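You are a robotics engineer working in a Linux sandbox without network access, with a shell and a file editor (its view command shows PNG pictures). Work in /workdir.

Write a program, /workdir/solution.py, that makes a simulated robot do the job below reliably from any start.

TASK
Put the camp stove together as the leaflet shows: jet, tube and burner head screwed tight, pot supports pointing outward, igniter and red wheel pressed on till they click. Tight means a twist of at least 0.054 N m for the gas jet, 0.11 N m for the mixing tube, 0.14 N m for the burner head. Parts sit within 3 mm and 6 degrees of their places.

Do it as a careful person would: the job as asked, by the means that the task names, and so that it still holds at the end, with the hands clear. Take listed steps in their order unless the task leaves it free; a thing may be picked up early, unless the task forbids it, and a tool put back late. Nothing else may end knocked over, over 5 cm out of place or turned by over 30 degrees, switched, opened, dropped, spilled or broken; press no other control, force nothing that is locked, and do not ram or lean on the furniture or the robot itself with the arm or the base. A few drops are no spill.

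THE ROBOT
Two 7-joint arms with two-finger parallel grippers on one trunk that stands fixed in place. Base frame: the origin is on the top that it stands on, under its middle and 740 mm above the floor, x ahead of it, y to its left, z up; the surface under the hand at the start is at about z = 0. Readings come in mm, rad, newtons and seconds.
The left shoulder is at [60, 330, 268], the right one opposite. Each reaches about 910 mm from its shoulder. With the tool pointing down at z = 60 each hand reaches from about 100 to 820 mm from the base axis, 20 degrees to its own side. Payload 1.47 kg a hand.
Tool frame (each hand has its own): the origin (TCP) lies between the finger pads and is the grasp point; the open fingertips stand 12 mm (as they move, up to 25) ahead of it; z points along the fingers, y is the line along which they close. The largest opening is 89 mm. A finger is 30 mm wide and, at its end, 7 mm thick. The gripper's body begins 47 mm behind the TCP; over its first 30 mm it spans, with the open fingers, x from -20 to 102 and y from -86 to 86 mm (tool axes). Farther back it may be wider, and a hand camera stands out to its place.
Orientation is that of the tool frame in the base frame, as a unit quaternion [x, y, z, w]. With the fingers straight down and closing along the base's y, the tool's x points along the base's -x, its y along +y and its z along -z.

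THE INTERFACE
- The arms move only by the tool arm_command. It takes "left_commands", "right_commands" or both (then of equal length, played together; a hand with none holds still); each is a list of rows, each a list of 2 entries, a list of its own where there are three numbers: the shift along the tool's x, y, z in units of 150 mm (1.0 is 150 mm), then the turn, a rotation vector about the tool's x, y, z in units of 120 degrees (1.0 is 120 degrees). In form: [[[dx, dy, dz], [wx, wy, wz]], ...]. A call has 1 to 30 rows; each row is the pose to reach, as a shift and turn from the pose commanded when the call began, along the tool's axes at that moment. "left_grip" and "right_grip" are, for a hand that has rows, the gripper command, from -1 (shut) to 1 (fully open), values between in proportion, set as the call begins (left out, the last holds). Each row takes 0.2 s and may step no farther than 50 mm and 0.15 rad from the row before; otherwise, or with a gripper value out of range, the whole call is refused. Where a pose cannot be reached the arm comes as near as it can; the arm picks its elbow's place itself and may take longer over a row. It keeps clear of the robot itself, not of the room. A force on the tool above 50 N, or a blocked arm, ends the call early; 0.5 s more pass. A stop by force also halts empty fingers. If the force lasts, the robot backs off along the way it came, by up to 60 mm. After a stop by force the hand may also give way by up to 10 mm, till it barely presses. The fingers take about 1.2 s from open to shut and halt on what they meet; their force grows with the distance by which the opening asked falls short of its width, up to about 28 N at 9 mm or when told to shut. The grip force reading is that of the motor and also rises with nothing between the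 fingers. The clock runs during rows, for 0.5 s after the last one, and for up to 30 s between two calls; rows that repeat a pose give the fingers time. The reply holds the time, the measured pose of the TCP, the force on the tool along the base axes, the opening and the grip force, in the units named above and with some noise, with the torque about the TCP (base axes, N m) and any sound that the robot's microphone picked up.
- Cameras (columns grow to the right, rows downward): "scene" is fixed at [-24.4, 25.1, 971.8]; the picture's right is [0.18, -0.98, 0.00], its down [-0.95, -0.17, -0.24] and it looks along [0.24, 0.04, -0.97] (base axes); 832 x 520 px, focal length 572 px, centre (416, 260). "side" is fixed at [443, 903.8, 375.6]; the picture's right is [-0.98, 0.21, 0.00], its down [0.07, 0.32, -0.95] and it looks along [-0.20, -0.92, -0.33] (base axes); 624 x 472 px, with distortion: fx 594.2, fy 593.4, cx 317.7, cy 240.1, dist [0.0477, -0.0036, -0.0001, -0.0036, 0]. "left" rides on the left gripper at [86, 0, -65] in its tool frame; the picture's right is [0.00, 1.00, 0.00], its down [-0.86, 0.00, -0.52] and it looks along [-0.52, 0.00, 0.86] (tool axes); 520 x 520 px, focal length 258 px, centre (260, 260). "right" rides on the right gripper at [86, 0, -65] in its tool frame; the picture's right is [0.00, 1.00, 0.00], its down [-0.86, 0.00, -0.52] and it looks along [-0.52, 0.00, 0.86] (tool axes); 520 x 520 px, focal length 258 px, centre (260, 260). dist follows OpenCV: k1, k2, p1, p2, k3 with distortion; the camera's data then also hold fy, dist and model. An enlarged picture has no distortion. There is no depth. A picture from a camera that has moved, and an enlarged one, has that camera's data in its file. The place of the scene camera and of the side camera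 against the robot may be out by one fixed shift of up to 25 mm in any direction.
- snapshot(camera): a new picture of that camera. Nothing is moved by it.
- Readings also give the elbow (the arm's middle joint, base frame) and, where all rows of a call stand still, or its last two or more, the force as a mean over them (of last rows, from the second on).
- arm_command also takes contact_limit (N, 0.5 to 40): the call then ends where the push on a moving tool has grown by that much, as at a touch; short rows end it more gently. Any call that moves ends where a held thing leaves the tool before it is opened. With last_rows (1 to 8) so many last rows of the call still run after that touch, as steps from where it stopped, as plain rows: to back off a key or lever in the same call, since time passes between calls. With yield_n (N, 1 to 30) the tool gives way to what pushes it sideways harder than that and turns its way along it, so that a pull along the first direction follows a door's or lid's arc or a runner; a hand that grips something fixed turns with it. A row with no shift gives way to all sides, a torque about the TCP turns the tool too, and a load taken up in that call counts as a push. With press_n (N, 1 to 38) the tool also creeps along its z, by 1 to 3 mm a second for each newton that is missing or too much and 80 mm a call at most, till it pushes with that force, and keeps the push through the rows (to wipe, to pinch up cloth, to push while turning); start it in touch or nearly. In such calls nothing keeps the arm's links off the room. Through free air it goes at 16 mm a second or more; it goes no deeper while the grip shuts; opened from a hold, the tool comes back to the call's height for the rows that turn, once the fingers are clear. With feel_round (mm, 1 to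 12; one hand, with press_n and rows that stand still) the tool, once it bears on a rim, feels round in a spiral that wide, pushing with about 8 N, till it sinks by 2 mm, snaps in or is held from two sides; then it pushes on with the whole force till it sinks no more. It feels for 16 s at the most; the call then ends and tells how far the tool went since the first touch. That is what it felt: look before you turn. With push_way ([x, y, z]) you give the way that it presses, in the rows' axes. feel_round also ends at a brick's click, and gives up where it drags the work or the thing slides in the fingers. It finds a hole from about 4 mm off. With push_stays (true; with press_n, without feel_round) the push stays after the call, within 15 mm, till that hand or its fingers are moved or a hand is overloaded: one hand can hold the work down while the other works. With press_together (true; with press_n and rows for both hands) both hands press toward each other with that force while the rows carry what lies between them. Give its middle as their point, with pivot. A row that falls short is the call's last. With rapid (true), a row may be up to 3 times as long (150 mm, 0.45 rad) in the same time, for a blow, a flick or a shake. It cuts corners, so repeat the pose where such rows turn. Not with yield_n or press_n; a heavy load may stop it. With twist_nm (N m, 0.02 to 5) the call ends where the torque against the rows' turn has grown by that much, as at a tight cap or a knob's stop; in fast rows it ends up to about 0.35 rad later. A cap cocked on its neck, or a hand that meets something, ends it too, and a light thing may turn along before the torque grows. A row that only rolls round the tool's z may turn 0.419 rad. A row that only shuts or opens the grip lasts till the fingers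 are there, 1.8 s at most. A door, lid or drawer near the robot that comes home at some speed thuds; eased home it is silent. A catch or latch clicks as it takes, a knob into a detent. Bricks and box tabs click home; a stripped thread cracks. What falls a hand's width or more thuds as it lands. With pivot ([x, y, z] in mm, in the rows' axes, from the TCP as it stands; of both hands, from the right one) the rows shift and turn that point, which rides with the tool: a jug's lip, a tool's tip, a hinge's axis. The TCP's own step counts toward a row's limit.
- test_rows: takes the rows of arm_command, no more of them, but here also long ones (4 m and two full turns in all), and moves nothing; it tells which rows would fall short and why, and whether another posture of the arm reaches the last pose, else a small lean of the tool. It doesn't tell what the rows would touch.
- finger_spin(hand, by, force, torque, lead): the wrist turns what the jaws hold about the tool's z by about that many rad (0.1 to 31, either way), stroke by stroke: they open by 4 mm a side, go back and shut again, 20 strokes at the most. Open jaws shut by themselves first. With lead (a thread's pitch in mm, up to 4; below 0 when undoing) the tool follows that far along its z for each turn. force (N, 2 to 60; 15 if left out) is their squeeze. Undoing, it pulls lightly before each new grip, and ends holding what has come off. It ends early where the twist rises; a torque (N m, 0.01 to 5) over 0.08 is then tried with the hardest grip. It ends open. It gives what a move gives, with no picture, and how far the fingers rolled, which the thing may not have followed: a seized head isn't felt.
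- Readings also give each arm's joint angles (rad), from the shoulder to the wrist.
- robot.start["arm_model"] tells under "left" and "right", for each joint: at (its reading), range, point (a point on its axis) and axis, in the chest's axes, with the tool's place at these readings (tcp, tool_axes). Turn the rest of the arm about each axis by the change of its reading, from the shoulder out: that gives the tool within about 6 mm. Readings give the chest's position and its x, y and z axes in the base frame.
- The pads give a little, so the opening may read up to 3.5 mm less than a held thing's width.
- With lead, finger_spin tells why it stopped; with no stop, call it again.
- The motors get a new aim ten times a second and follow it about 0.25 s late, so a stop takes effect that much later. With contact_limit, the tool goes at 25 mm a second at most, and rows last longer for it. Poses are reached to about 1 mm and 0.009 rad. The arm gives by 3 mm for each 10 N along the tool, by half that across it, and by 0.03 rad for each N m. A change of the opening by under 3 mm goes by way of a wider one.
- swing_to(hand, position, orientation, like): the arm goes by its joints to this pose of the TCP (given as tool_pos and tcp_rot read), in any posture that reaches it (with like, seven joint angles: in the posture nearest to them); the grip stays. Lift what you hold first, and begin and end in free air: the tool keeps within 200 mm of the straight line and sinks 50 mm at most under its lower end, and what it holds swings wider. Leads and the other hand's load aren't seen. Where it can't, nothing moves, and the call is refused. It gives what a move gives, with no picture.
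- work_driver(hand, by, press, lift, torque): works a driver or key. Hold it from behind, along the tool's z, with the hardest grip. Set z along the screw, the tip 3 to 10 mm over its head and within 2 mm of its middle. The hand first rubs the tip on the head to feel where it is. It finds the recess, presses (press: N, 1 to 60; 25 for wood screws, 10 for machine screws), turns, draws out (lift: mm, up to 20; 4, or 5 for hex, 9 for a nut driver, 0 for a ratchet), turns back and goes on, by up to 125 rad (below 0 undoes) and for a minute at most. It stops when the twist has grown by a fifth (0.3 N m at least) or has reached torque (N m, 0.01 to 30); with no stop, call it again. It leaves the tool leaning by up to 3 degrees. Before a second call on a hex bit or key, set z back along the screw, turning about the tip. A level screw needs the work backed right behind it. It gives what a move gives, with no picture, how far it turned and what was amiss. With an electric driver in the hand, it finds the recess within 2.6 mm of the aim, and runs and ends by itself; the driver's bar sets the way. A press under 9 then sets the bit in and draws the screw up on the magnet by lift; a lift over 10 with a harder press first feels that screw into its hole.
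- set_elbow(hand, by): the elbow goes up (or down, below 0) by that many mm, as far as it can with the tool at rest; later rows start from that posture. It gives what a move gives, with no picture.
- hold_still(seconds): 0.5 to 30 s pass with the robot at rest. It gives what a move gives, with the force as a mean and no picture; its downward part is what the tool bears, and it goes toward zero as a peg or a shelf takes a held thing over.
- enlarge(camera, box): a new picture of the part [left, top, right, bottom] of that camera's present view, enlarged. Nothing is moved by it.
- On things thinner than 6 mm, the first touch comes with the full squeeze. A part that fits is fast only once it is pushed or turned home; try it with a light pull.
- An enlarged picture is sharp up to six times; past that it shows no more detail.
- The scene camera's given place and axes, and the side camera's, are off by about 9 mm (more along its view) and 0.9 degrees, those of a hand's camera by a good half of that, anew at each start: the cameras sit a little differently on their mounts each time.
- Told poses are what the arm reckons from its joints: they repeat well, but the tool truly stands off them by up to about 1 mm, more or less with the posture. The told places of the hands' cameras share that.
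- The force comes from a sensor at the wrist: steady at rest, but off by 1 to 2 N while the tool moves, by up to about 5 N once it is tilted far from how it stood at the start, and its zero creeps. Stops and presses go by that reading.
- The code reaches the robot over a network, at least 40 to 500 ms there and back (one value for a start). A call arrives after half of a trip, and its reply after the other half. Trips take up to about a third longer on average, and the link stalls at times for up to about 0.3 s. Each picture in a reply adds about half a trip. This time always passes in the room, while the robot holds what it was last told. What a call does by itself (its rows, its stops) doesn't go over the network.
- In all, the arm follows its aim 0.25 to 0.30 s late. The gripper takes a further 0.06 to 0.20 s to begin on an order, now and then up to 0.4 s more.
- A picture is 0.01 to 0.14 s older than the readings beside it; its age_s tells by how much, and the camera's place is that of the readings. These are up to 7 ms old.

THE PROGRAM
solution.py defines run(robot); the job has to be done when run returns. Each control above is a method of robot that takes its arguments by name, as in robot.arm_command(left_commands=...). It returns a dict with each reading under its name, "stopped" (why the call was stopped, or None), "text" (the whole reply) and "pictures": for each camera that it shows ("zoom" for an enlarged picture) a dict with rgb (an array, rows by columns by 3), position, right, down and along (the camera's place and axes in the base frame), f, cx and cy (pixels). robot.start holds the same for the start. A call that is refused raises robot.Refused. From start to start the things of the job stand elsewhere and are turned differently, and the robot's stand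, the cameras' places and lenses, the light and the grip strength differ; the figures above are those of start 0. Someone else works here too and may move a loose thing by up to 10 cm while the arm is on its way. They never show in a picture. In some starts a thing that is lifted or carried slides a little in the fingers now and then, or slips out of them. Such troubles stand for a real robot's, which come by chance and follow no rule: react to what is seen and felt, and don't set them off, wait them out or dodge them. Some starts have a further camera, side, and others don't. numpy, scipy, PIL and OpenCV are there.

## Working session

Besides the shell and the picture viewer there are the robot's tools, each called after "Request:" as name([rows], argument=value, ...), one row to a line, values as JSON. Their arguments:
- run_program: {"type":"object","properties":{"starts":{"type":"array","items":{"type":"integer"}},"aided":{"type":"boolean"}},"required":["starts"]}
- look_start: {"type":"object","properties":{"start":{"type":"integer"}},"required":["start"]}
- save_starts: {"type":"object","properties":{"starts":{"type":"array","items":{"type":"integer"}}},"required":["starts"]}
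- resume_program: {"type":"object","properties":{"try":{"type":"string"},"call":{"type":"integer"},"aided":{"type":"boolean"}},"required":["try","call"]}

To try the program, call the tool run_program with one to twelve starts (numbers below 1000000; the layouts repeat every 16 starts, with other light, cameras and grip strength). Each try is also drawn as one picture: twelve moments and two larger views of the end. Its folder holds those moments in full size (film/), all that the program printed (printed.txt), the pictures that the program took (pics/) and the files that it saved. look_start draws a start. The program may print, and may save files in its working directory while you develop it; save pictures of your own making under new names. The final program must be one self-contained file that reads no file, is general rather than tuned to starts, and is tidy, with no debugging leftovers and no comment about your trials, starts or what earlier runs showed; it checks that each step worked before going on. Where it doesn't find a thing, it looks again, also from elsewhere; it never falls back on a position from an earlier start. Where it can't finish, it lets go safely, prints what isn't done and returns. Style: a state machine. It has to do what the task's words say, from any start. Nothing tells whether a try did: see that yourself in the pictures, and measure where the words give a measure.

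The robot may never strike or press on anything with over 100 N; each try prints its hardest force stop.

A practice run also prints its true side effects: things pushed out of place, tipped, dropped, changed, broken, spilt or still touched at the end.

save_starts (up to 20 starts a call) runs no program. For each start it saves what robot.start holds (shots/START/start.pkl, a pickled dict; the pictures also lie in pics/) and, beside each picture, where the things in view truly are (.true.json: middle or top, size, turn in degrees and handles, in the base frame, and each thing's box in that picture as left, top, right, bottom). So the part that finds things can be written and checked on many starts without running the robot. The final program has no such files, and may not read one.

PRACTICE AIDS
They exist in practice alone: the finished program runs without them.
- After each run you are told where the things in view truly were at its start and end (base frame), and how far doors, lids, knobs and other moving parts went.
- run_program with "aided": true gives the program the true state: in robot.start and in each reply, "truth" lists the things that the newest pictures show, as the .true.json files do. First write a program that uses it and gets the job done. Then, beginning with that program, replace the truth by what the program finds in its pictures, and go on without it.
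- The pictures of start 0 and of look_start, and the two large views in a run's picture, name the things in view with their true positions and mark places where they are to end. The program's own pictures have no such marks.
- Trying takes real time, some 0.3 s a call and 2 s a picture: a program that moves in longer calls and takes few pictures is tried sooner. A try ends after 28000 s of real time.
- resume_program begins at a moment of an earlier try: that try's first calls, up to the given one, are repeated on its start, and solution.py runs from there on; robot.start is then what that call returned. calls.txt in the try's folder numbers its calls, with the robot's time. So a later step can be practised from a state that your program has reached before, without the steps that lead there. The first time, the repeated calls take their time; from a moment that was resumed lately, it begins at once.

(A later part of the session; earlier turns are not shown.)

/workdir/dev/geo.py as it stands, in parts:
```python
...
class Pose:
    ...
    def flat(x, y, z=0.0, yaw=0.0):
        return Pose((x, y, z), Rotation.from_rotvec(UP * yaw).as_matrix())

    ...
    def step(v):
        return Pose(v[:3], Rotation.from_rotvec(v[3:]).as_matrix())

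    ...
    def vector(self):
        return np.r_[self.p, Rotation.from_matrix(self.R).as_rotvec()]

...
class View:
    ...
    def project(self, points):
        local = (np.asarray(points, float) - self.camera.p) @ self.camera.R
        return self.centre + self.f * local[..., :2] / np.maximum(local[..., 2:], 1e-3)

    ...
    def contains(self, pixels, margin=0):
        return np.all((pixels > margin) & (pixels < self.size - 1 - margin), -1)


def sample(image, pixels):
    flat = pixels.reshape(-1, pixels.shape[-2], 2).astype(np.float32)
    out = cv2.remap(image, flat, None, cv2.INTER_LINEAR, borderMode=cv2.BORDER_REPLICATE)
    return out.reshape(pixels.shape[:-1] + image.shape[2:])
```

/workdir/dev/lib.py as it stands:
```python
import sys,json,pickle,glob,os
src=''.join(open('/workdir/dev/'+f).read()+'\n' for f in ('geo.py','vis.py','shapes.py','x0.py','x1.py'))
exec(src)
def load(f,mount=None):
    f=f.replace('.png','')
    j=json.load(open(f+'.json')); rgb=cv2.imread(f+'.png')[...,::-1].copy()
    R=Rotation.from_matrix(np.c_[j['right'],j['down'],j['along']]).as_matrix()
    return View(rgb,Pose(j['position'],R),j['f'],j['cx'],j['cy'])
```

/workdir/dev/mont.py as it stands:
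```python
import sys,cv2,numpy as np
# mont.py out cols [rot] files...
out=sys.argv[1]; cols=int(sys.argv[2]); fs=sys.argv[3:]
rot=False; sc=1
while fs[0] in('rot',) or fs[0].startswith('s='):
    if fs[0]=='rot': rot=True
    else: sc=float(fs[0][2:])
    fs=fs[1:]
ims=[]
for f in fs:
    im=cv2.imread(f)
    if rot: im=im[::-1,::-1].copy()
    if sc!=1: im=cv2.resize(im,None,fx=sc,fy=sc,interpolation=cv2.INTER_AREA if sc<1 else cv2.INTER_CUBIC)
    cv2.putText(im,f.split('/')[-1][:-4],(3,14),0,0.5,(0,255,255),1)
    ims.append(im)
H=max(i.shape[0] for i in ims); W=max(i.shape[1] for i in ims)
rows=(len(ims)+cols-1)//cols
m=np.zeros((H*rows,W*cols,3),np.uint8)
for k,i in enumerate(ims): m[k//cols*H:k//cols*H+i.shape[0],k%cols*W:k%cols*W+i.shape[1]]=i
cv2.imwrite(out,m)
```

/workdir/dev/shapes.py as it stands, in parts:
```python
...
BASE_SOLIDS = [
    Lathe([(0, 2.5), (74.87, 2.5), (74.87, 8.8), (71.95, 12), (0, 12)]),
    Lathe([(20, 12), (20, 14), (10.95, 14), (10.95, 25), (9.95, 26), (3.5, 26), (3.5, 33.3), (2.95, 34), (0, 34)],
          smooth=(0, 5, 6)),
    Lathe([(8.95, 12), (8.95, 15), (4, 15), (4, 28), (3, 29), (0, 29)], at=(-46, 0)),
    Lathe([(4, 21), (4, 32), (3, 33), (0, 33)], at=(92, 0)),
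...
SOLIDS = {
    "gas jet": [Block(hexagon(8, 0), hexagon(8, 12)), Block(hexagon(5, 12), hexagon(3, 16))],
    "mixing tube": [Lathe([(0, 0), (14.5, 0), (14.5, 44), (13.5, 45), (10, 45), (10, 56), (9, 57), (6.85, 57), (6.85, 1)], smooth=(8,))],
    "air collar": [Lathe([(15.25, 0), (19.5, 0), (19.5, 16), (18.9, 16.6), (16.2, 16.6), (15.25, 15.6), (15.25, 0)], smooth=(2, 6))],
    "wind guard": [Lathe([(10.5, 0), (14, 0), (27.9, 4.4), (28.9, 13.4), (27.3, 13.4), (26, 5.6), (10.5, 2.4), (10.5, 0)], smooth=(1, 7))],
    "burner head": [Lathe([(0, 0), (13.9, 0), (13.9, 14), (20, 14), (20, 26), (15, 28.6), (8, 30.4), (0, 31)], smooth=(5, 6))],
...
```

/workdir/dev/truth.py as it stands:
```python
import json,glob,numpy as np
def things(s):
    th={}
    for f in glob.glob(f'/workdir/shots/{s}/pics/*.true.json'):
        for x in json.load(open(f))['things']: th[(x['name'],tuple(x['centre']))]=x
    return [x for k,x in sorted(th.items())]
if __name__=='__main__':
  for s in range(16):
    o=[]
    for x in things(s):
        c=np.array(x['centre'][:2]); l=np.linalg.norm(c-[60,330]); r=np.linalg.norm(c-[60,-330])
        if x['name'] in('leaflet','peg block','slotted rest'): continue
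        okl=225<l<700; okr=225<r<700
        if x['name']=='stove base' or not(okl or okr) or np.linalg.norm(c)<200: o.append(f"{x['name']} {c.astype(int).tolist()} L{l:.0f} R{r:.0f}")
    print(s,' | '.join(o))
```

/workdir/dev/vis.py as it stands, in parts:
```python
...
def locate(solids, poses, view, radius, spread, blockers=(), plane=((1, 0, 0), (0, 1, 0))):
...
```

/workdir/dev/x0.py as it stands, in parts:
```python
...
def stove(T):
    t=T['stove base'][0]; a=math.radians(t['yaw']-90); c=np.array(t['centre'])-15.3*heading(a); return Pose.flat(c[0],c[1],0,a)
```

View /tmp/m.png

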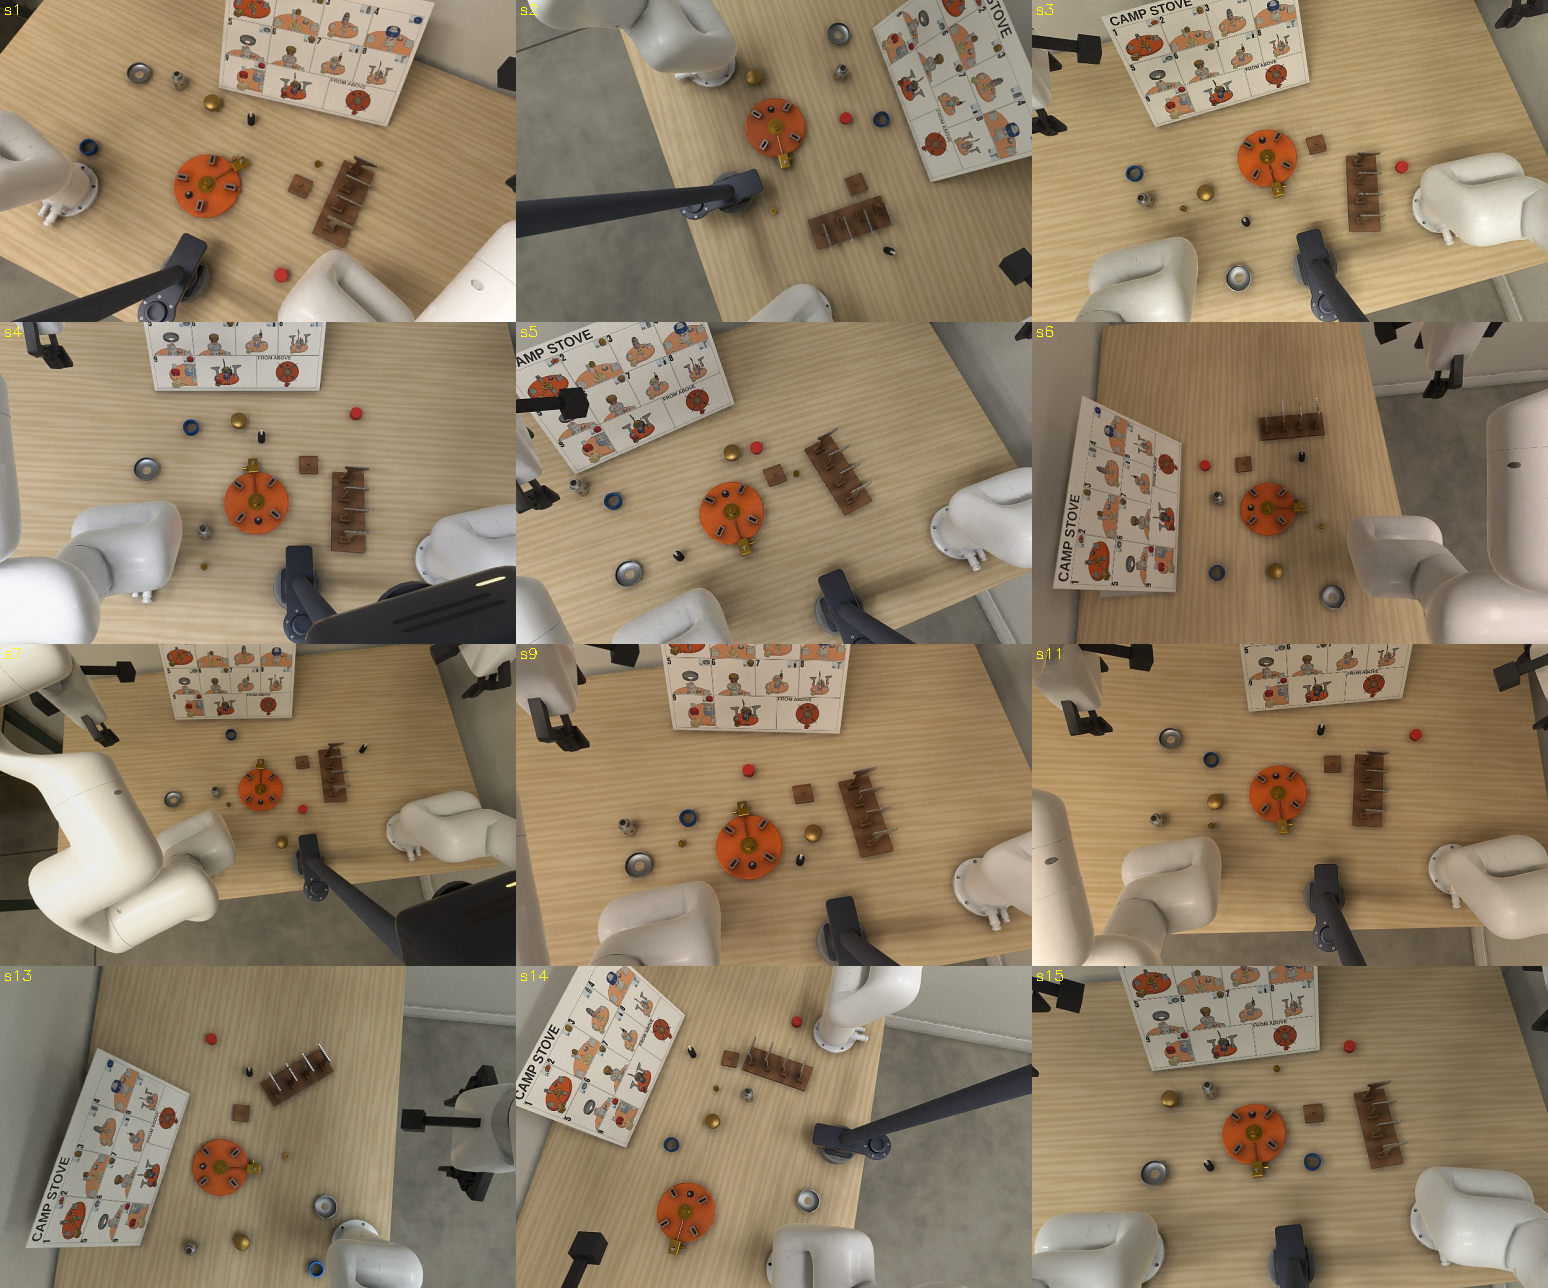

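```bash
cd /workdir; cut -c1-260 runs/016_start14/printed.txt | grep -E "run|tighten|touch|left " | head -30; echo; cut -c1-260 runs/016_start7/printed.txt | grep -E "run|tighten|touch|left " | tail -22; cat runs/016_start1/pics/004_zoom.json; echo; cat runs/016_start1/pics/007_zoom.json; echo; cat runs/016_start1/pics/013_zoom.json
```

```text
left mount [ 1.34 -1.07  9.61] [-0.01  0.18  0.11] [354.11 249.6 ] rms [0.1  0.08 0.18 0.04 0.05 0.04]
MOUNT left [81.94422, 1.33738, -56.22578, -0.42942, -0.42379, 1.52936]
touch t 45.1 [353.9 250.5  63.3] yaw 134.6 w 28.8 [0.01, -0.01, -0.01] [-0.3, 0.0, 0.3] [([355.0, 265.0, 17.0], 178.0), ([354.0, 250.0, 47.0], -46.0)] ['stopped in row 15 (left hand): the force on the tool changed by as much as was asked; the commanded pose no
run 0 t 49.2 [353.2 250.1  61.9] yaw -165.7 w 28.8 [0.03, -0.15, 0.02] [0.8, -2.8, 0.3] [([354.0, 266.0, 17.0], 178.0), ([354.0, 250.0, 46.0], 14.0)] []
run 1 t 59.1 [352.8 250.2  60.6] yaw -165.6 w 28.8 [0.02, -0.05, 0.03] [0.5, -2.7, 0.3] [([354.0, 266.0, 17.0], 178.0), ([354.0, 250.0, 45.0], 74.0)] []
run 2 t 69.5 [353.  250.2  60. ] yaw -165.4 w 28.8 [0.01, -0.07, 0.0] [0.5, 0.4, 0.6] [([354.0, 266.0, 17.0], 178.0), ([354.0, 250.0, 43.0], 134.0)] []
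run t 78.8 [354.1 250.5  58.7] yaw 4.8 w 28.8 [0.02, 0.05, 0.01] [0.7, 1.4, 4.8] [([354.0, 266.0, 17.0], 178.0), ([354.0, 250.0, 43.0], 3.0)] []
tighten 0.06 from 0.01 t 81.3 [353.9 250.2  58.4] yaw -23.9 w 28.8 [-0.02, -0.05, -0.08] [0.4, 0.3, 0.5] [([354.0, 266.0, 17.0], 178.0), ([354.0, 250.0, 43.0], -25.0)] ['stopped in row 10 (left hand): the torque grew by the amount asked; the commanded pose is 
tighten 0.09 from -0.08 t 84.7 [354.7 249.   53.6] yaw -48.8 w 28.0 [0.01, -0.08, -0.08] [-0.2, 0.1, 0.9] [([354.0, 266.0, 17.0], 178.0), ([354.0, 250.0, 43.0], -36.0)] ['stopped in row 8 (left hand): the torque grew by the amount asked; the commanded pose is 
tighten 0.12 from -0.08 t 86.2 [354.7 248.8  53.5] yaw -52.5 w 28.0 [0.02, -0.08, -0.04] [-0.3, -0.5, 0.7] [([354.0, 266.0, 17.0], 178.0), ([354.0, 250.0, 43.0], -39.0)] ['stopped in row 3 (left hand): the torque grew by the amount asked; the commanded pose is
tighten 0.15 from -0.04 t 87.3 [354.4 248.9  53.3] yaw -53.7 w 28.0 [0.0, -0.09, -0.14] [-1.3, 0.7, 1.1] [([354.0, 266.0, 17.0], 179.0), ([353.0, 251.0, 43.0], -39.0)] ['stopped in row 3 (left hand): the torque grew by the amount asked; the commanded pose is n
tighten 0.19 from -0.14 t 90.1 [354.5 248.2  53.3] yaw -61.3 w 28.3 [-0.02, -0.02, -0.07] [-0.8, 0.3, 0.7] [([353.0, 266.0, 17.0], 179.0), ([353.0, 251.0, 43.0], -45.0)] ['stopped in row 7 (left hand): the torque grew by the amount asked; the commanded pose is
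tighten 0.19 from -0.07 t 91.2 [354.2 248.2  52.5] yaw -62.3 w 28.3 [0.02, -0.09, -0.04] [-1.2, -0.6, 0.0] [([353.0, 266.0, 17.0], 179.0), ([353.0, 251.0, 43.0], -45.0)] ['stopped in row 3 (left hand): the torque grew by the amount asked; the commanded pose is
tighten 0.25 from -0.04 t 92.8 [354.3 247.5  51.1] yaw -66.0 w 28.8 [-0.05, -0.09, -0.05] [-1.4, -0.2, 0.1] [([353.0, 266.0, 17.0], 180.0), ([353.0, 251.0, 43.0], -44.0)] ['stopped in row 3 (left hand): the torque grew by the amount asked; the commanded pose i
tighten 0.30 from -0.05 t 98.2 [353.3 246.2  45.7] yaw -90.6 w 28.3 [0.0, -0.07, 0.01] [-1.4, -0.3, 0.4] [([354.0, 267.0, 17.0], 179.0), ([353.0, 251.0, 43.0], -45.0)] ['stopped in row 15 (left hand): the torque grew by the amount asked; the commanded pose is 
tighten 0.40 from 0.01 t 99.6 [353.1 246.2  44.9] yaw -93.2 w 28.3 [-0.01, -0.04, -0.07] [-1.1, -0.1, 0.3] [([354.0, 267.0, 17.0], 179.0), ([353.0, 251.0, 43.0], -45.0)] ['stopped in row 3 (left hand): the torque grew by the amount asked; the commanded pose is
tighten 0.55 from -0.07 t 104.0 [350.5 246.   39.4] yaw -118.3 w 28.3 [0.01, -0.11, 0.25] [-9.7, 1.6, 11.5] [([354.0, 267.0, 17.0], 179.0), ([353.0, 251.0, 43.0], -45.0)] []
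tighten 0.70 from 0.25 t 107.2 [353.7 246.5  39. ] yaw -129.3 w 28.3 [0.01, -0.04, -0.07] [-0.9, 0.3, 0.8] [([359.0, 267.0, 17.0], 175.0), ([358.0, 251.0, 43.0], -49.0)] ['stopped in row 9 (left hand): the torque grew by the amount asked; the commanded pose is
left t 112.8 [353.3 246.6 128.9] yaw -129.3 w 36.7 [0.01, -0.04, 0.0] [-0.2, 0.0, 0.0] [([359.0, 267.0, 17.0], 175.0), ([358.0, 251.0, 43.0], -49.0)] []

tighten 0.19 from -0.20 t 106.1 [257.4 110.6  83.6] yaw -111.1 w 20.0 [-0.03, -0.01, -0.02] [-1.0, 0.5, 1.0] [([274.0, 110.0, 17.0], 78.0), ([259.0, 113.0, 43.0], 109.0)] ['stopped in row 4 (left hand): the torque grew by the amount asked; the commanded pose i
left t 112.5 [257.8 110.2 173.9] yaw -111.0 w 36.8 [0.01, 0.01, -0.01] [0.1, -0.1, 0.2] [([274.0, 110.0, 17.0], 78.0), ([259.0, 113.0, 43.0], 109.0)] []
touch t 137.9 [260.9 113.7  94.8] yaw -16.9 w 0.0 [0.03, 0.03, 0.0] [0.3, -0.3, 0.3] [([274.0, 110.0, 17.0], 78.0), ([488.0, 248.0, 9.0], 83.0)] ['stopped in row 5 (left hand): the force on the tool changed by as much as was asked; the commanded pose now li']
left t 142.3 [260.5 114.5 144.9] yaw -16.9 w 46.4 [0.02, 0.05, 0.0] [0.4, -0.2, 0.1] [([274.0, 110.0, 17.0], 78.0), ([488.0, 248.0, 9.0], 83.0)] []
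touch t 168.4 [258.2 114.2  83.1] yaw -17.2 w 57.6 [0.02, 0.04, 0.01] [0.2, -0.1, 0.8] [([274.0, 110.0, 17.0], 78.0), ([259.0, 113.0, 66.0], 162.0)] ['stopped in row 9 (left hand): the force on the tool changed by as much as was asked; the commanded pose now l
left t 172.0 [258.2 113.9 132.8] yaw -17.2 w 65.6 [0.01, 0.07, -0.01] [0.5, -0.1, 0.2] [([274.0, 110.0, 17.0], 78.0), ([259.0, 113.0, 66.0], 162.0)] []
touch t 198.1 [258.3 113.7 104. ] yaw 102.3 w 39.2 [0.07, 0.02, 0.0] [-0.1, -0.2, 0.8] [([274.0, 110.0, 17.0], 78.0), ([259.0, 113.0, 81.0], 91.0)] ['stopped in row 7 (left hand): the force on the tool changed by as much as was asked; the commanded pose now li
run 0 t 202.1 [258.8 114.  102.7] yaw 162.2 w 39.2 [0.09, 0.09, 0.02] [-0.9, 0.9, 3.5] [([274.0, 110.0, 17.0], 78.0), ([259.0, 113.0, 80.0], 151.0)] []
run 1 t 212.9 [259.  113.8 102.4] yaw 162.3 w 40.0 [0.04, 0.1, 0.01] [-0.7, 0.4, 3.4] [([274.0, 110.0, 17.0], 78.0), ([259.0, 113.0, 79.0], -149.0)] []
run 2 t 224.7 [258.9 114.  100.3] yaw 162.2 w 39.6 [0.08, 0.09, 0.02] [0.2, 0.2, 3.2] [([274.0, 110.0, 17.0], 78.0), ([259.0, 113.0, 77.0], -90.0)] []
run t 236.2 [258.6 114.1 100. ] yaw -27.7 w 39.2 [0.06, 0.05, 0.02] [-0.7, 0.4, 3.7] [([274.0, 110.0, 17.0], 78.0), ([259.0, 113.0, 77.0], 140.0)] []
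tighten 0.06 from 0.02 t 240.2 [258.7 114.1  99.8] yaw -75.9 w 39.2 [0.02, 0.02, -0.06] [0.1, -0.1, 1.3] [([274.0, 110.0, 17.0], 78.0), ([259.0, 113.0, 77.0], 92.0)] ['stopped in row 15 (left hand): the torque grew by the amount asked; the commanded pose is no
tighten 0.09 from -0.06 t 241.9 [258.7 114.1  99.7] yaw -82.2 w 39.2 [0.06, 0.08, -0.01] [0.6, 0.1, 1.0] [([274.0, 110.0, 17.0], 78.0), ([259.0, 113.0, 77.0], 86.0)] ['stopped in row 3 (left hand): the torque grew by the amount asked; the commanded pose is now
tighten 0.12 from -0.01 t 243.2 [258.6 114.3  99.6] yaw -83.0 w 39.2 [0.04, 0.09, -0.11] [-0.4, 0.7, 1.4] [([274.0, 111.0, 17.0], 79.0), ([259.0, 114.0, 77.0], 85.0)] ['stopped in row 2 (left hand): the torque grew by the amount asked; the commanded pose is no
tighten 0.15 from -0.11 t 246.0 [258.6 114.2  99.2] yaw -88.9 w 39.2 [0.05, 0.07, -0.12] [-0.7, 0.0, 1.1] [([274.0, 111.0, 17.0], 79.0), ([259.0, 114.0, 77.0], 81.0)] ['stopped in row 5 (left hand): the torque grew by the amount asked; the commanded pose is no
tighten 0.24 from -0.12 t 248.4 [258.6 113.4  98.8] yaw -93.7 w 39.6 [0.03, -0.03, -0.05] [-0.5, 0.5, 0.9] [([274.0, 111.0, 17.0], 79.0), ([259.0, 114.0, 77.0], 78.0)] ['stopped in row 4 (left hand): the torque grew by the amount asked; the commanded pose is n
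tighten 0.24 from -0.05 t 249.8 [258.4 113.4  98.4] yaw -94.3 w 39.6 [0.0, 0.1, -0.04] [-0.3, 0.4, 0.7] [([274.0, 111.0, 17.0], 80.0), ([258.0, 114.0, 77.0], 79.0)] ['stopped in row 3 (left hand): the torque grew by the amount asked; the commanded pose is now 
tighten 0.30 from -0.04 t 251.2 [258.3 113.1  97.8] yaw -95.8 w 40.0 [0.06, 0.04, -0.12] [-0.9, 0.0, 0.9] [([274.0, 112.0, 17.0], 80.0), ([258.0, 114.0, 77.0], 79.0)] ['stopped in row 3 (left hand): the torque grew by the amount asked; the commanded pose is no
tighten 0.40 from -0.12 t 256.5 [257.9 113.   95.9] yaw -113.1 w 40.0 [-0.02, -0.01, -0.06] [-1.2, 0.1, 0.8] [([274.0, 112.0, 17.0], 80.0), ([259.0, 115.0, 77.0], 68.0)] ['stopped in row 12 (left hand): the torque grew by the amount asked; the commanded pose i
tighten 0.55 from -0.06 t 259.3 [258.3 113.4  95.6] yaw -118.9 w 40.0 [0.08, 0.01, -0.13] [-0.5, -0.1, 0.8] [([275.0, 112.0, 17.0], 79.0), ([260.0, 115.0, 77.0], 63.0)] ['stopped in row 6 (left hand): the torque grew by the amount asked; the commanded pose is 
tighten 0.70 from -0.13 t 264.9 [259.7 112.8  95.4] yaw -142.9 w 39.2 [0.02, 0.1, 0.66] [-3.9, 5.8, 16.5] [([278.0, 110.0, 17.0], 74.0), ([263.0, 114.0, 76.0], 49.0)] []
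left t 271.7 [258.8 113.9 180. ] yaw -144.6 w 48.4 [0.05, 0.05, 0.0] [0.3, -0.3, 0.0] [([278.0, 110.0, 17.0], 74.0), ([263.0, 114.0, 77.0], 49.0)] []
{"position": [-10.9, -173.4, 962.3], "right": [0.4371, -0.8994, 0.0], "down": [-0.8432, -0.4098, -0.348], "along": [0.313, 0.1521, -0.9375], "f": 1428.7, "cx": 832.0, "cy": 520.0, "age_s": 0.044}
{"position": [-10.9, -173.4, 962.3], "right": [0.4371, -0.8994, 0.0], "down": [-0.8432, -0.4098, -0.348], "along": [0.313, 0.1521, -0.9375], "f": 1428.7, "cx": 0.0, "cy": 0.0, "age_s": 0.021}
{"position": [382.0, 7.2, 394.9], "right": [-0.7079, -0.7063, -0.0005], "down": [-0.605, 0.6059, 0.5166], "along": [-0.3645, 0.366, -0.8562], "f": 446.7, "cx": 260.0, "cy": 450.7, "age_s": 0.043}
```

```bash
cd /workdir; python dev/truth.py; python -c "
import pickle
s=pickle.load(open('shots/0/start.pkl','rb'))
print(s.keys()); 
for h in ('left','right'):
  print(s['arm_model'][h])
"; cut -c1-220 runs/016_start6/printed.txt | tail -40
```

```text
0 gas jet [187, 388] L140 R729 | igniter [118, -155] L488 R184 | mixing tube [250, 377] L196 R732 | stove base [238, 104] L288 R469
1 stove base [214, 46] L323 R406
2 gas jet [76, -76] L406 R255 | stove base [153, 100] L248 R440
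3 igniter [141, 129] L217 R466 | mixing tube [252, 350] L193 R707 | pot support [71, -146] L476 R184 | pot support [117, -159] L492 R180 | stove base [272, 40] L359 R426 | wind guard [21, 175] L160 R507
4 pot support [103, -121] L453 R213 | pot support [150, -124] L463 R225 | stove base [211, 88] L285 R444 | wind guard [278, 350] L219 R714
5 stove base [275, 139] L288 R516 | wind guard [240, 397] L192 R749
6 stove base [363, -268] L670 R309
7 burner head [73, 71] L259 R401 | stove base [275, 114] L305 R493 | valve wheel [174, -13] L361 R337 | wind guard [260, 412] L216 R768
8 stove base [308, 76] L355 R476
9 igniter [179, 50] L304 R398 | stove base [248, 156] L256 R521 | wind guard [230, 403] L185 R752
10 pot support [136, -132] L468 R212 | stove base [188, 23] L333 R375
11 mixing tube [195, 406] L155 R748 | stove base [247, 104] L293 R473
12 igniter [132, -99] L435 R242 | stove base [266, 71] L331 R451
13 stove base [427, -194] L640 R391
14 stove base [355, 265] L302 R664 | wind guard [49, 159] L171 R489
15 stove base [287, 56] L356 R448
dict_keys(['stopped', 'text', 'clock', 'left_tool_pos', 'left_tcp_rot', 'left_contact_force', 'left_wrist_torque', 'left_gripper_width', 'left_gripper_force', 'left_joint angles', 'left_elbow', 'right_tool_pos', 'right_tcp_rot', 'right_contact_force', 'right_wrist_torque', 'right_gripper_width', 'right_gripper_force', 'right_joint angles', 'right_elbow', 'chest position', 'chest axes', 'pictures', 'arm_model'])
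{'at': [0.68574, -0.22288, -0.23946, 2.17398, -0.05707, 1.18438, -2.66721], 'range': [[-3.05433, 3.05433], [-2.02458, 2.05949], [-3.05433, 3.05433], [-0.05236, 3.15905], [-3.05433, 3.05433], [-1.65806, 3.10669], [-3.05433, 3.05433]], 'point': [[60.0, 330.0, 0.0], [60.0, 330.0, 0.0], [9.9, 371.0, 285.8], [56.3, 349.1, 297.1], [366.6, 195.1, 239.8], [366.6, 195.1, 239.8], [434.3, 160.5, 142.9]], 'axis': [[0.0, 0.0, -1.0], [0.6332, 0.774, 0.0], [0.1711, -0.14, -0.9753], [0.4361, 0.8984, -0.0524], [-0.8246, 0.4223, 0.3764], [0.456, 0.89, 0.0004], [-0.0007, -0.0001, 1.0]], 'slides': [False, False, False, False, False, False, False], 'tcp': [434.4, 160.5, -6.9], 'tool_axes': [[-1.0, -0.0009, -0.0007], [-0.0009, 1.0, 0.0001], [0.0007, 0.0001, -1.0]]}
{'at': [1.45508, -0.31119, -0.87598, 2.03837, -0.24592, 1.31406, -2.47523], 'range': [[-3.05433, 3.05433], [-2.02458, 2.05949], [-3.05433, 3.05433], [-0.05236, 3.15905], [-3.05433, 3.05433], [-1.65806, 3.10669], [-3.05433, 3.05433]], 'point': [[60.0, -330.0, 0.0], [60.0, -330.0, 0.0], [49.6, -419.1, 279.0], [93.4, -392.0, 289.3], [380.3, -190.1, 274.9], [380.3, -190.1, 274.9], [440.0, -143.1, 177.9]], 'axis': [[0.0, 0.0, 1.0], [-0.9933, 0.1155, 0.0], [-0.0354, -0.3042, 0.952], [-0.5515, 0.8003, 0.2352], [0.7599, 0.5983, -0.2541], [-0.6187, 0.7857, -0.0002], [0.0, -0.0002, -1.0]], 'slides': [False, False, False, False, False, False, False], 'tcp': [440.0, -143.1, 28.1], 'tool_axes': [[-1.0, -0.0006, 0.0], [-0.0006, 1.0, -0.0002], [0.0, -0.0002, -1.0]]}
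start 6
q l t 7.4 [291.5 266.  479.8] yaw -105 err [ 0.17 -0.08 -0.2 ] [-0.07  0.09 -0.17] F [-0.4, -0.4, 0.0] T [0.06, -0.06, 0.0] w 88.7 0.1 q [0.281, -0.63, -0.007, 1.848, -0.003, 1.923, -1.564] []
q r t 7.4 [ 213.3 -515.   480. ] yaw 40 err [ 0.27 -0.12  0.  ] [-0.07 -0.15  0.1 ] F [-0.2, -0.6, 0.2] T [0.09, -0.04, 0.0] w 88.7 0.0 q [-0.906, -0.632, 0.014, 1.848, 0.007, 1.923, -1.581] []
0 220 o
0 190 so
0 160 -o
0 135 -o
0 115 --o
0 100 --o
160 220 o
160 190 so
160 160 -o
160 135 -so
       24 [0.85, -0.522, 0.134, 2.993, -0.01, 1.077, 2.969] (row 1: the arm would meet the robot's body; short by 15.0 mm and 0.0 rad; no clear posture reac
160 115 --xo
160 100 --so
90 220 o
90 190 s
```

```bash
cd /workdir; cat > dev/col1.py <<'E'
exec(open('/workdir/dev/lib.py').read())
sys.path.insert(0,'dev'); from truth import things
def mosaic(s):
    fs=sorted(glob.glob(f'runs/016_start{s}/pics/*_zoom.png'))[:4]; vs=[load(f) for f in fs]
    rgb=np.vstack([np.hstack([vs[0].rgb,vs[1].rgb]),np.hstack([vs[2].rgb,vs[3].rgb])])
    return View(rgb,vs[0].camera,vs[0].f,*(vs[0].centre+.5))
STARTS=[1,2,3,4,5,6,7,9,11,13,14,15]
def T(s):
    o={}
    for t in things(s): o.setdefault(t['name'],[]).append(t)
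    return o
if __name__=='__main__':
  out={}; tiles=[]
  for s in STARTS:
    v=mosaic(s); t=T(s); S=stove(t)
    P,q=locate(BASE_SOLIDS,[S],v,45,(30,30,0,0,0,.2)); d=P.p-S.p
    line=f'{s} base d {d[:2]} q {q:.2f} |'; out[s]={'stove base':P}; row=[]
    for n in SOLIDS:
        if n=='pot support': continue
        c=t[n][0]['centre']; poses=[Pose.flat(c[0]+d[0],c[1]+d[1],0,math.radians(a)) for a in (range(0,60,12) if n=='gas jet' else [0])]
        Q,q=locate(SOLIDS[n],poses,v,16,(8,8,0,0,0,.3*(n=='gas jet'))); out[s][n]=Q
        line+=f' {n[-4:]} {np.linalg.norm(Q.p-poses[0].p):.0f} {q:.2f}'
        u=v.project(Q((0,0,12))); row.append(cv2.getRectSubPix(v.rgb,(110,110),tuple(map(float,u))))
    tiles.append(np.vstack(row)); print(line)
  cv2.imwrite('/tmp/m.png',np.hstack(tiles)[...,::-1])
  pickle.dump({s:{n:P.vector() for n,P in o.items()} for s,o in out.items()},open('dev/scene_fits.pkl','wb'))
E
export OMP_NUM_THREADS=1 OPENBLAS_NUM_THREADS=1; time python dev/col1.py
```

```text
1 base d [5.18 5.4 ] q 0.81 |  jet 3 0.80 tube 4 0.76 llar 3 0.74 uard 6 0.71 head 2 0.93 iter 2 0.81 heel 3 0.79
2 base d [-7.98 11.82] q 0.85 |  jet 1 0.96 tube 1 0.81 llar 2 0.62 uard 1 0.75 head 0 0.81 iter 4 0.81 heel 1 0.89
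3 base d [-7.93 17.84] q 0.84 |  jet 0 0.85 tube 1 0.84 llar 2 0.75 uard 1 0.93 head 0 0.84 iter 1 0.81 heel 1 0.73
4 base d [35.28 -4.37] q 0.86 |  jet 3 0.94 tube 2 0.71 llar 2 0.77 uard 1 0.77 head 2 0.95 iter 2 0.84 heel 5 0.80
5 base d [ 3.77 20.14] q 0.83 |  jet 2 0.73 tube 3 0.84 llar 2 0.74 uard 2 0.77 head 0 0.89 iter 1 0.90 heel 0 0.86
6 base d [  9.22 -10.67] q 0.79 |  jet 1 0.73 tube 1 0.77 llar 1 0.61 uard 2 0.89 head 1 0.91 iter 2 0.73 heel 1 0.80
7 base d [ -2.13 -23.34] q 0.77 |  jet 5 0.61 tube 2 0.69 llar 5 0.69 uard 8 0.76 head 4 0.93 iter 5 0.76 heel 3 0.73
9 base d [-16.7    9.22] q 0.78 |  jet 2 0.74 tube 3 0.77 llar 2 0.72 uard 2 0.75 head 2 0.90 iter 1 0.87 heel 3 0.89
11 base d [12.66 10.51] q 0.76 |  jet 3 0.90 tube 4 0.78 llar 1 0.66 uard 3 0.76 head 2 0.89 iter 3 0.70 heel 7 0.86
13 base d [-28.89  -4.25] q 0.77 |  jet 2 0.82 tube 3 0.86 llar 3 0.82 uard 3 0.91 head 3 0.84 iter 3 0.79 heel 6 0.73
14 base d [4.98 6.8 ] q 0.62 |  jet 12 0.65 tube 9 0.76 llar 6 0.80 uard 9 0.93 head 6 0.88 iter 11 0.84 heel 15 0.80
15 base d [-14.93  -8.37] q 0.60 |  jet 4 0.79 tube 4 0.71 llar 3 0.55 uard 6 0.73 head 5 0.86 iter 3 0.86 heel 7 0.87
real	0m9.888s
user	0m9.486s
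sys	0m0.430s
```

View /tmp/m.png

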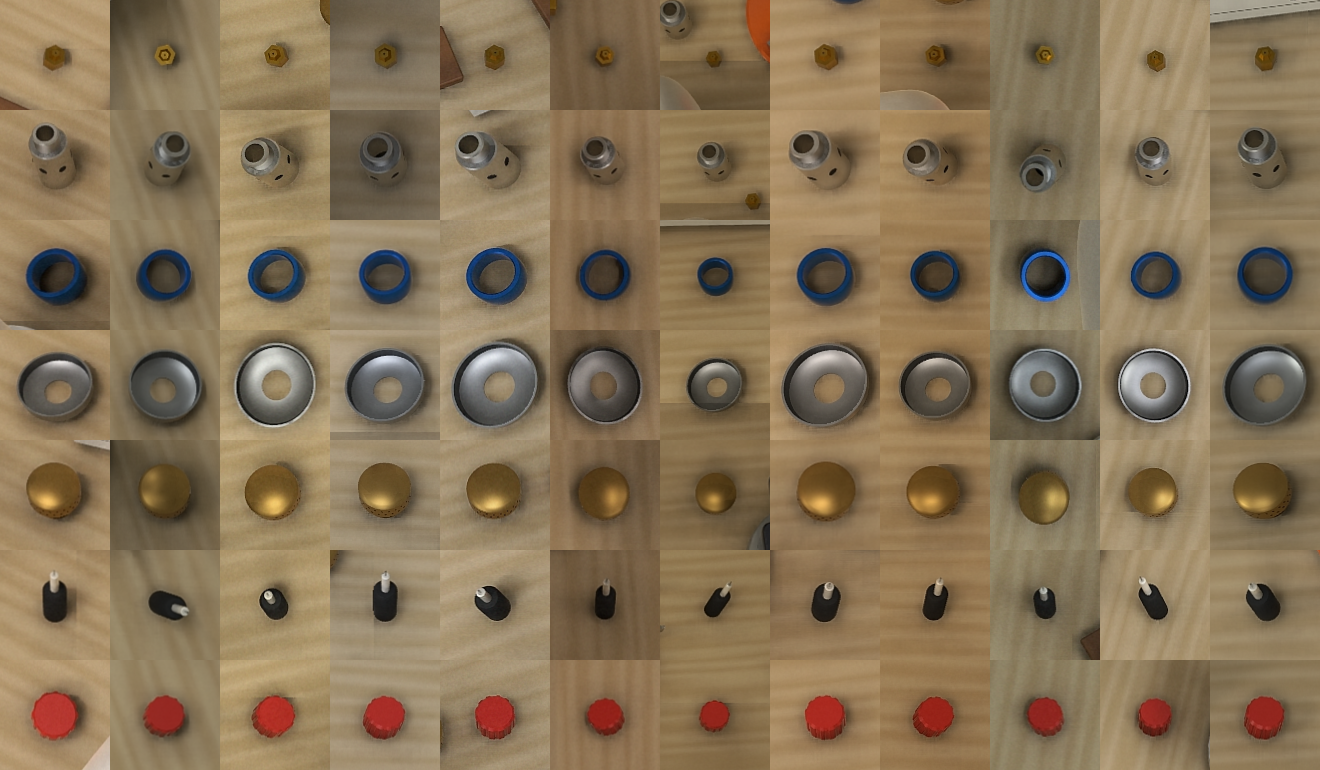

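```bash
cd /workdir; cat > dev/col2.py <<'E'
exec(open('/workdir/dev/col1.py').read().split("if __name__")[0])
F=pickle.load(open('dev/scene_fits.pkl','rb'))
def feat(v):
    L=np.log(cv2.GaussianBlur(v.rgb.astype(np.float32),(0,0),.7)+6)
    f=np.dstack([L[...,0]-L[...,1],L[...,1]-L[...,2],L[...,1]])
    s=f[::4,::4].reshape(-1,3); w=s[(s[:,1]>.15)&(s[:,1]<.7)&(s[:,0]>-.05)&(s[:,0]<.45)]
    m=np.median(w,0)
    return f-m,m
def disc(r0,r1,z): return np.array([(r*math.cos(a),r*math.sin(a),z) for r in np.linspace(r0,r1,3) for a in np.linspace(0,6.28,12,endpoint=False)])
PATCH={'gas jet':disc(2,6,10),'mixing tube':disc(8,12,50),'air collar':disc(16.5,18,14),'wind guard':disc(13,25,5),'burner head':disc(4,16,26),'igniter':np.vstack([disc(2,6,z) for z in(8,18,30)]),'valve wheel':disc(3,12,15),'stove base':disc(28,68,12)}
D={}
for s in STARTS:
    v=load(sorted(glob.glob(f'runs/016_start{s}/pics/*_scene.png'))[-1]); f,m=feat(v); print(s,m)
    t=T(s); d=Pose.step(F[s]['stove base']).p-stove(t).p
    for n,p in PATCH.items():
        P=Pose.step(F[s][n]); c=sample(f,v.project(P(p))[None])[0]; D.setdefault(n,[]).append(np.r_[np.median(c,0),c.std(0)])
        if n!='stove base':
            c=sample(f,v.project(P(disc(35,40,0)))[None])[0]; D.setdefault('ring',[]).append(np.r_[np.median(c,0),c.std(0)])
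    r=t['slotted rest'][0]; P=Pose.flat(*(np.array(r['centre'])+d)[:2],0,math.radians(r['yaw']))
    c=sample(f,v.project(P(np.array([(x,y,10) for x in(-25,-10,5,20) for y in range(-80,81,10)])))[None])[0]; D.setdefault('rest',[]).append(np.r_[np.median(c,0),c.std(0)])
    r=t['leaflet'][0]; P=Pose.flat(*(np.array(r['centre'])+d)[:2],0,math.radians(r['yaw']))
    u=v.project(P(np.array([(x,-96+k*.7,k) for x in range(-190,191,10) for k in range(10,200,10)]))); u=u[v.contains(u)]
    c=sample(f,u[None])[0]; D.setdefault('leaflet',[]).append(np.r_[np.median(c,0),c.std(0)])
for n,a in D.items():
    a=np.array(a); print(n,'mean',a[:,:3].mean(0),'min',a[:,:3].min(0),'max',a[:,:3].max(0),'within',np.median(a[:,3:],0))
E
export OMP_NUM_THREADS=1 OPENBLAS_NUM_THREADS=1; time python dev/col2.py; python dev/mont.py /tmp/m.png 4 s=0.7 runs/016_start{1,5,9}/pics/0[1-3]*_{left,right}.png
```

```text
1 [0.16 0.29 4.99]
2 [0.12 0.27 4.85]
3 [0.14 0.31 5.04]
4 [0.11 0.21 5.02]
5 [0.12 0.24 4.97]
6 [0.2  0.3  4.72]
7 [0.16 0.33 4.74]
9 [0.19 0.32 4.92]
11 [0.2  0.36 4.82]
13 [0.1  0.25 4.85]
14 [0.13 0.26 4.98]
15 [0.13 0.28 4.85]
gas jet mean [ 0.18  0.81 -0.6 ] min [ 0.14  0.65 -0.78] max [ 0.21  0.95 -0.32] within [0.04 0.24 0.12]
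ring mean [ 0.    0.   -0.03] min [-0.01 -0.03 -0.31] max [0.03 0.05 0.12] within [0.01 0.02 0.06]
mixing tube mean [-0.07 -0.14 -0.33] min [-0.09 -0.17 -0.43] max [-0.05 -0.11 -0.15] within [0.03 0.07 0.3 ]
air collar mean [-0.58 -0.69 -0.88] min [-0.71 -0.75 -1.06] max [-0.25 -0.5  -0.17] within [0.1  0.05 0.09]
wind guard mean [-0.13 -0.23 -0.3 ] min [-0.14 -0.26 -0.47] max [-0.1  -0.18 -0.08] within [0.02 0.03 0.28]
burner head mean [ 0.12  0.4  -0.46] min [ 0.1   0.36 -0.55] max [ 0.14  0.45 -0.29] within [0.02 0.05 0.25]
igniter mean [-0.09 -0.18 -1.35] min [-0.11 -0.22 -1.66] max [-0.05 -0.1  -1.22] within [0.03 0.04 0.41]
valve wheel mean [ 1.1  -0.09 -1.05] min [ 0.96 -0.16 -1.13] max [ 1.16 -0.05 -0.9 ] within [0.07 0.03 0.05]
stove base mean [ 0.62  0.5  -0.62] min [ 0.58  0.28 -0.68] max [ 0.66  0.65 -0.55] within [0.13 0.16 0.14]
rest mean [ 0.2   0.09 -0.84] min [ 0.18  0.05 -0.98] max [ 0.23  0.15 -0.78] within [0.06 0.07 0.18]
leaflet mean [-0.09 -0.18  0.22] min [-0.1  -0.19  0.14] max [-0.07 -0.15  0.29] within [0.18 0.13 0.33]
real	0m0.692s
user	0m0.626s
sys	0m0.055s
```

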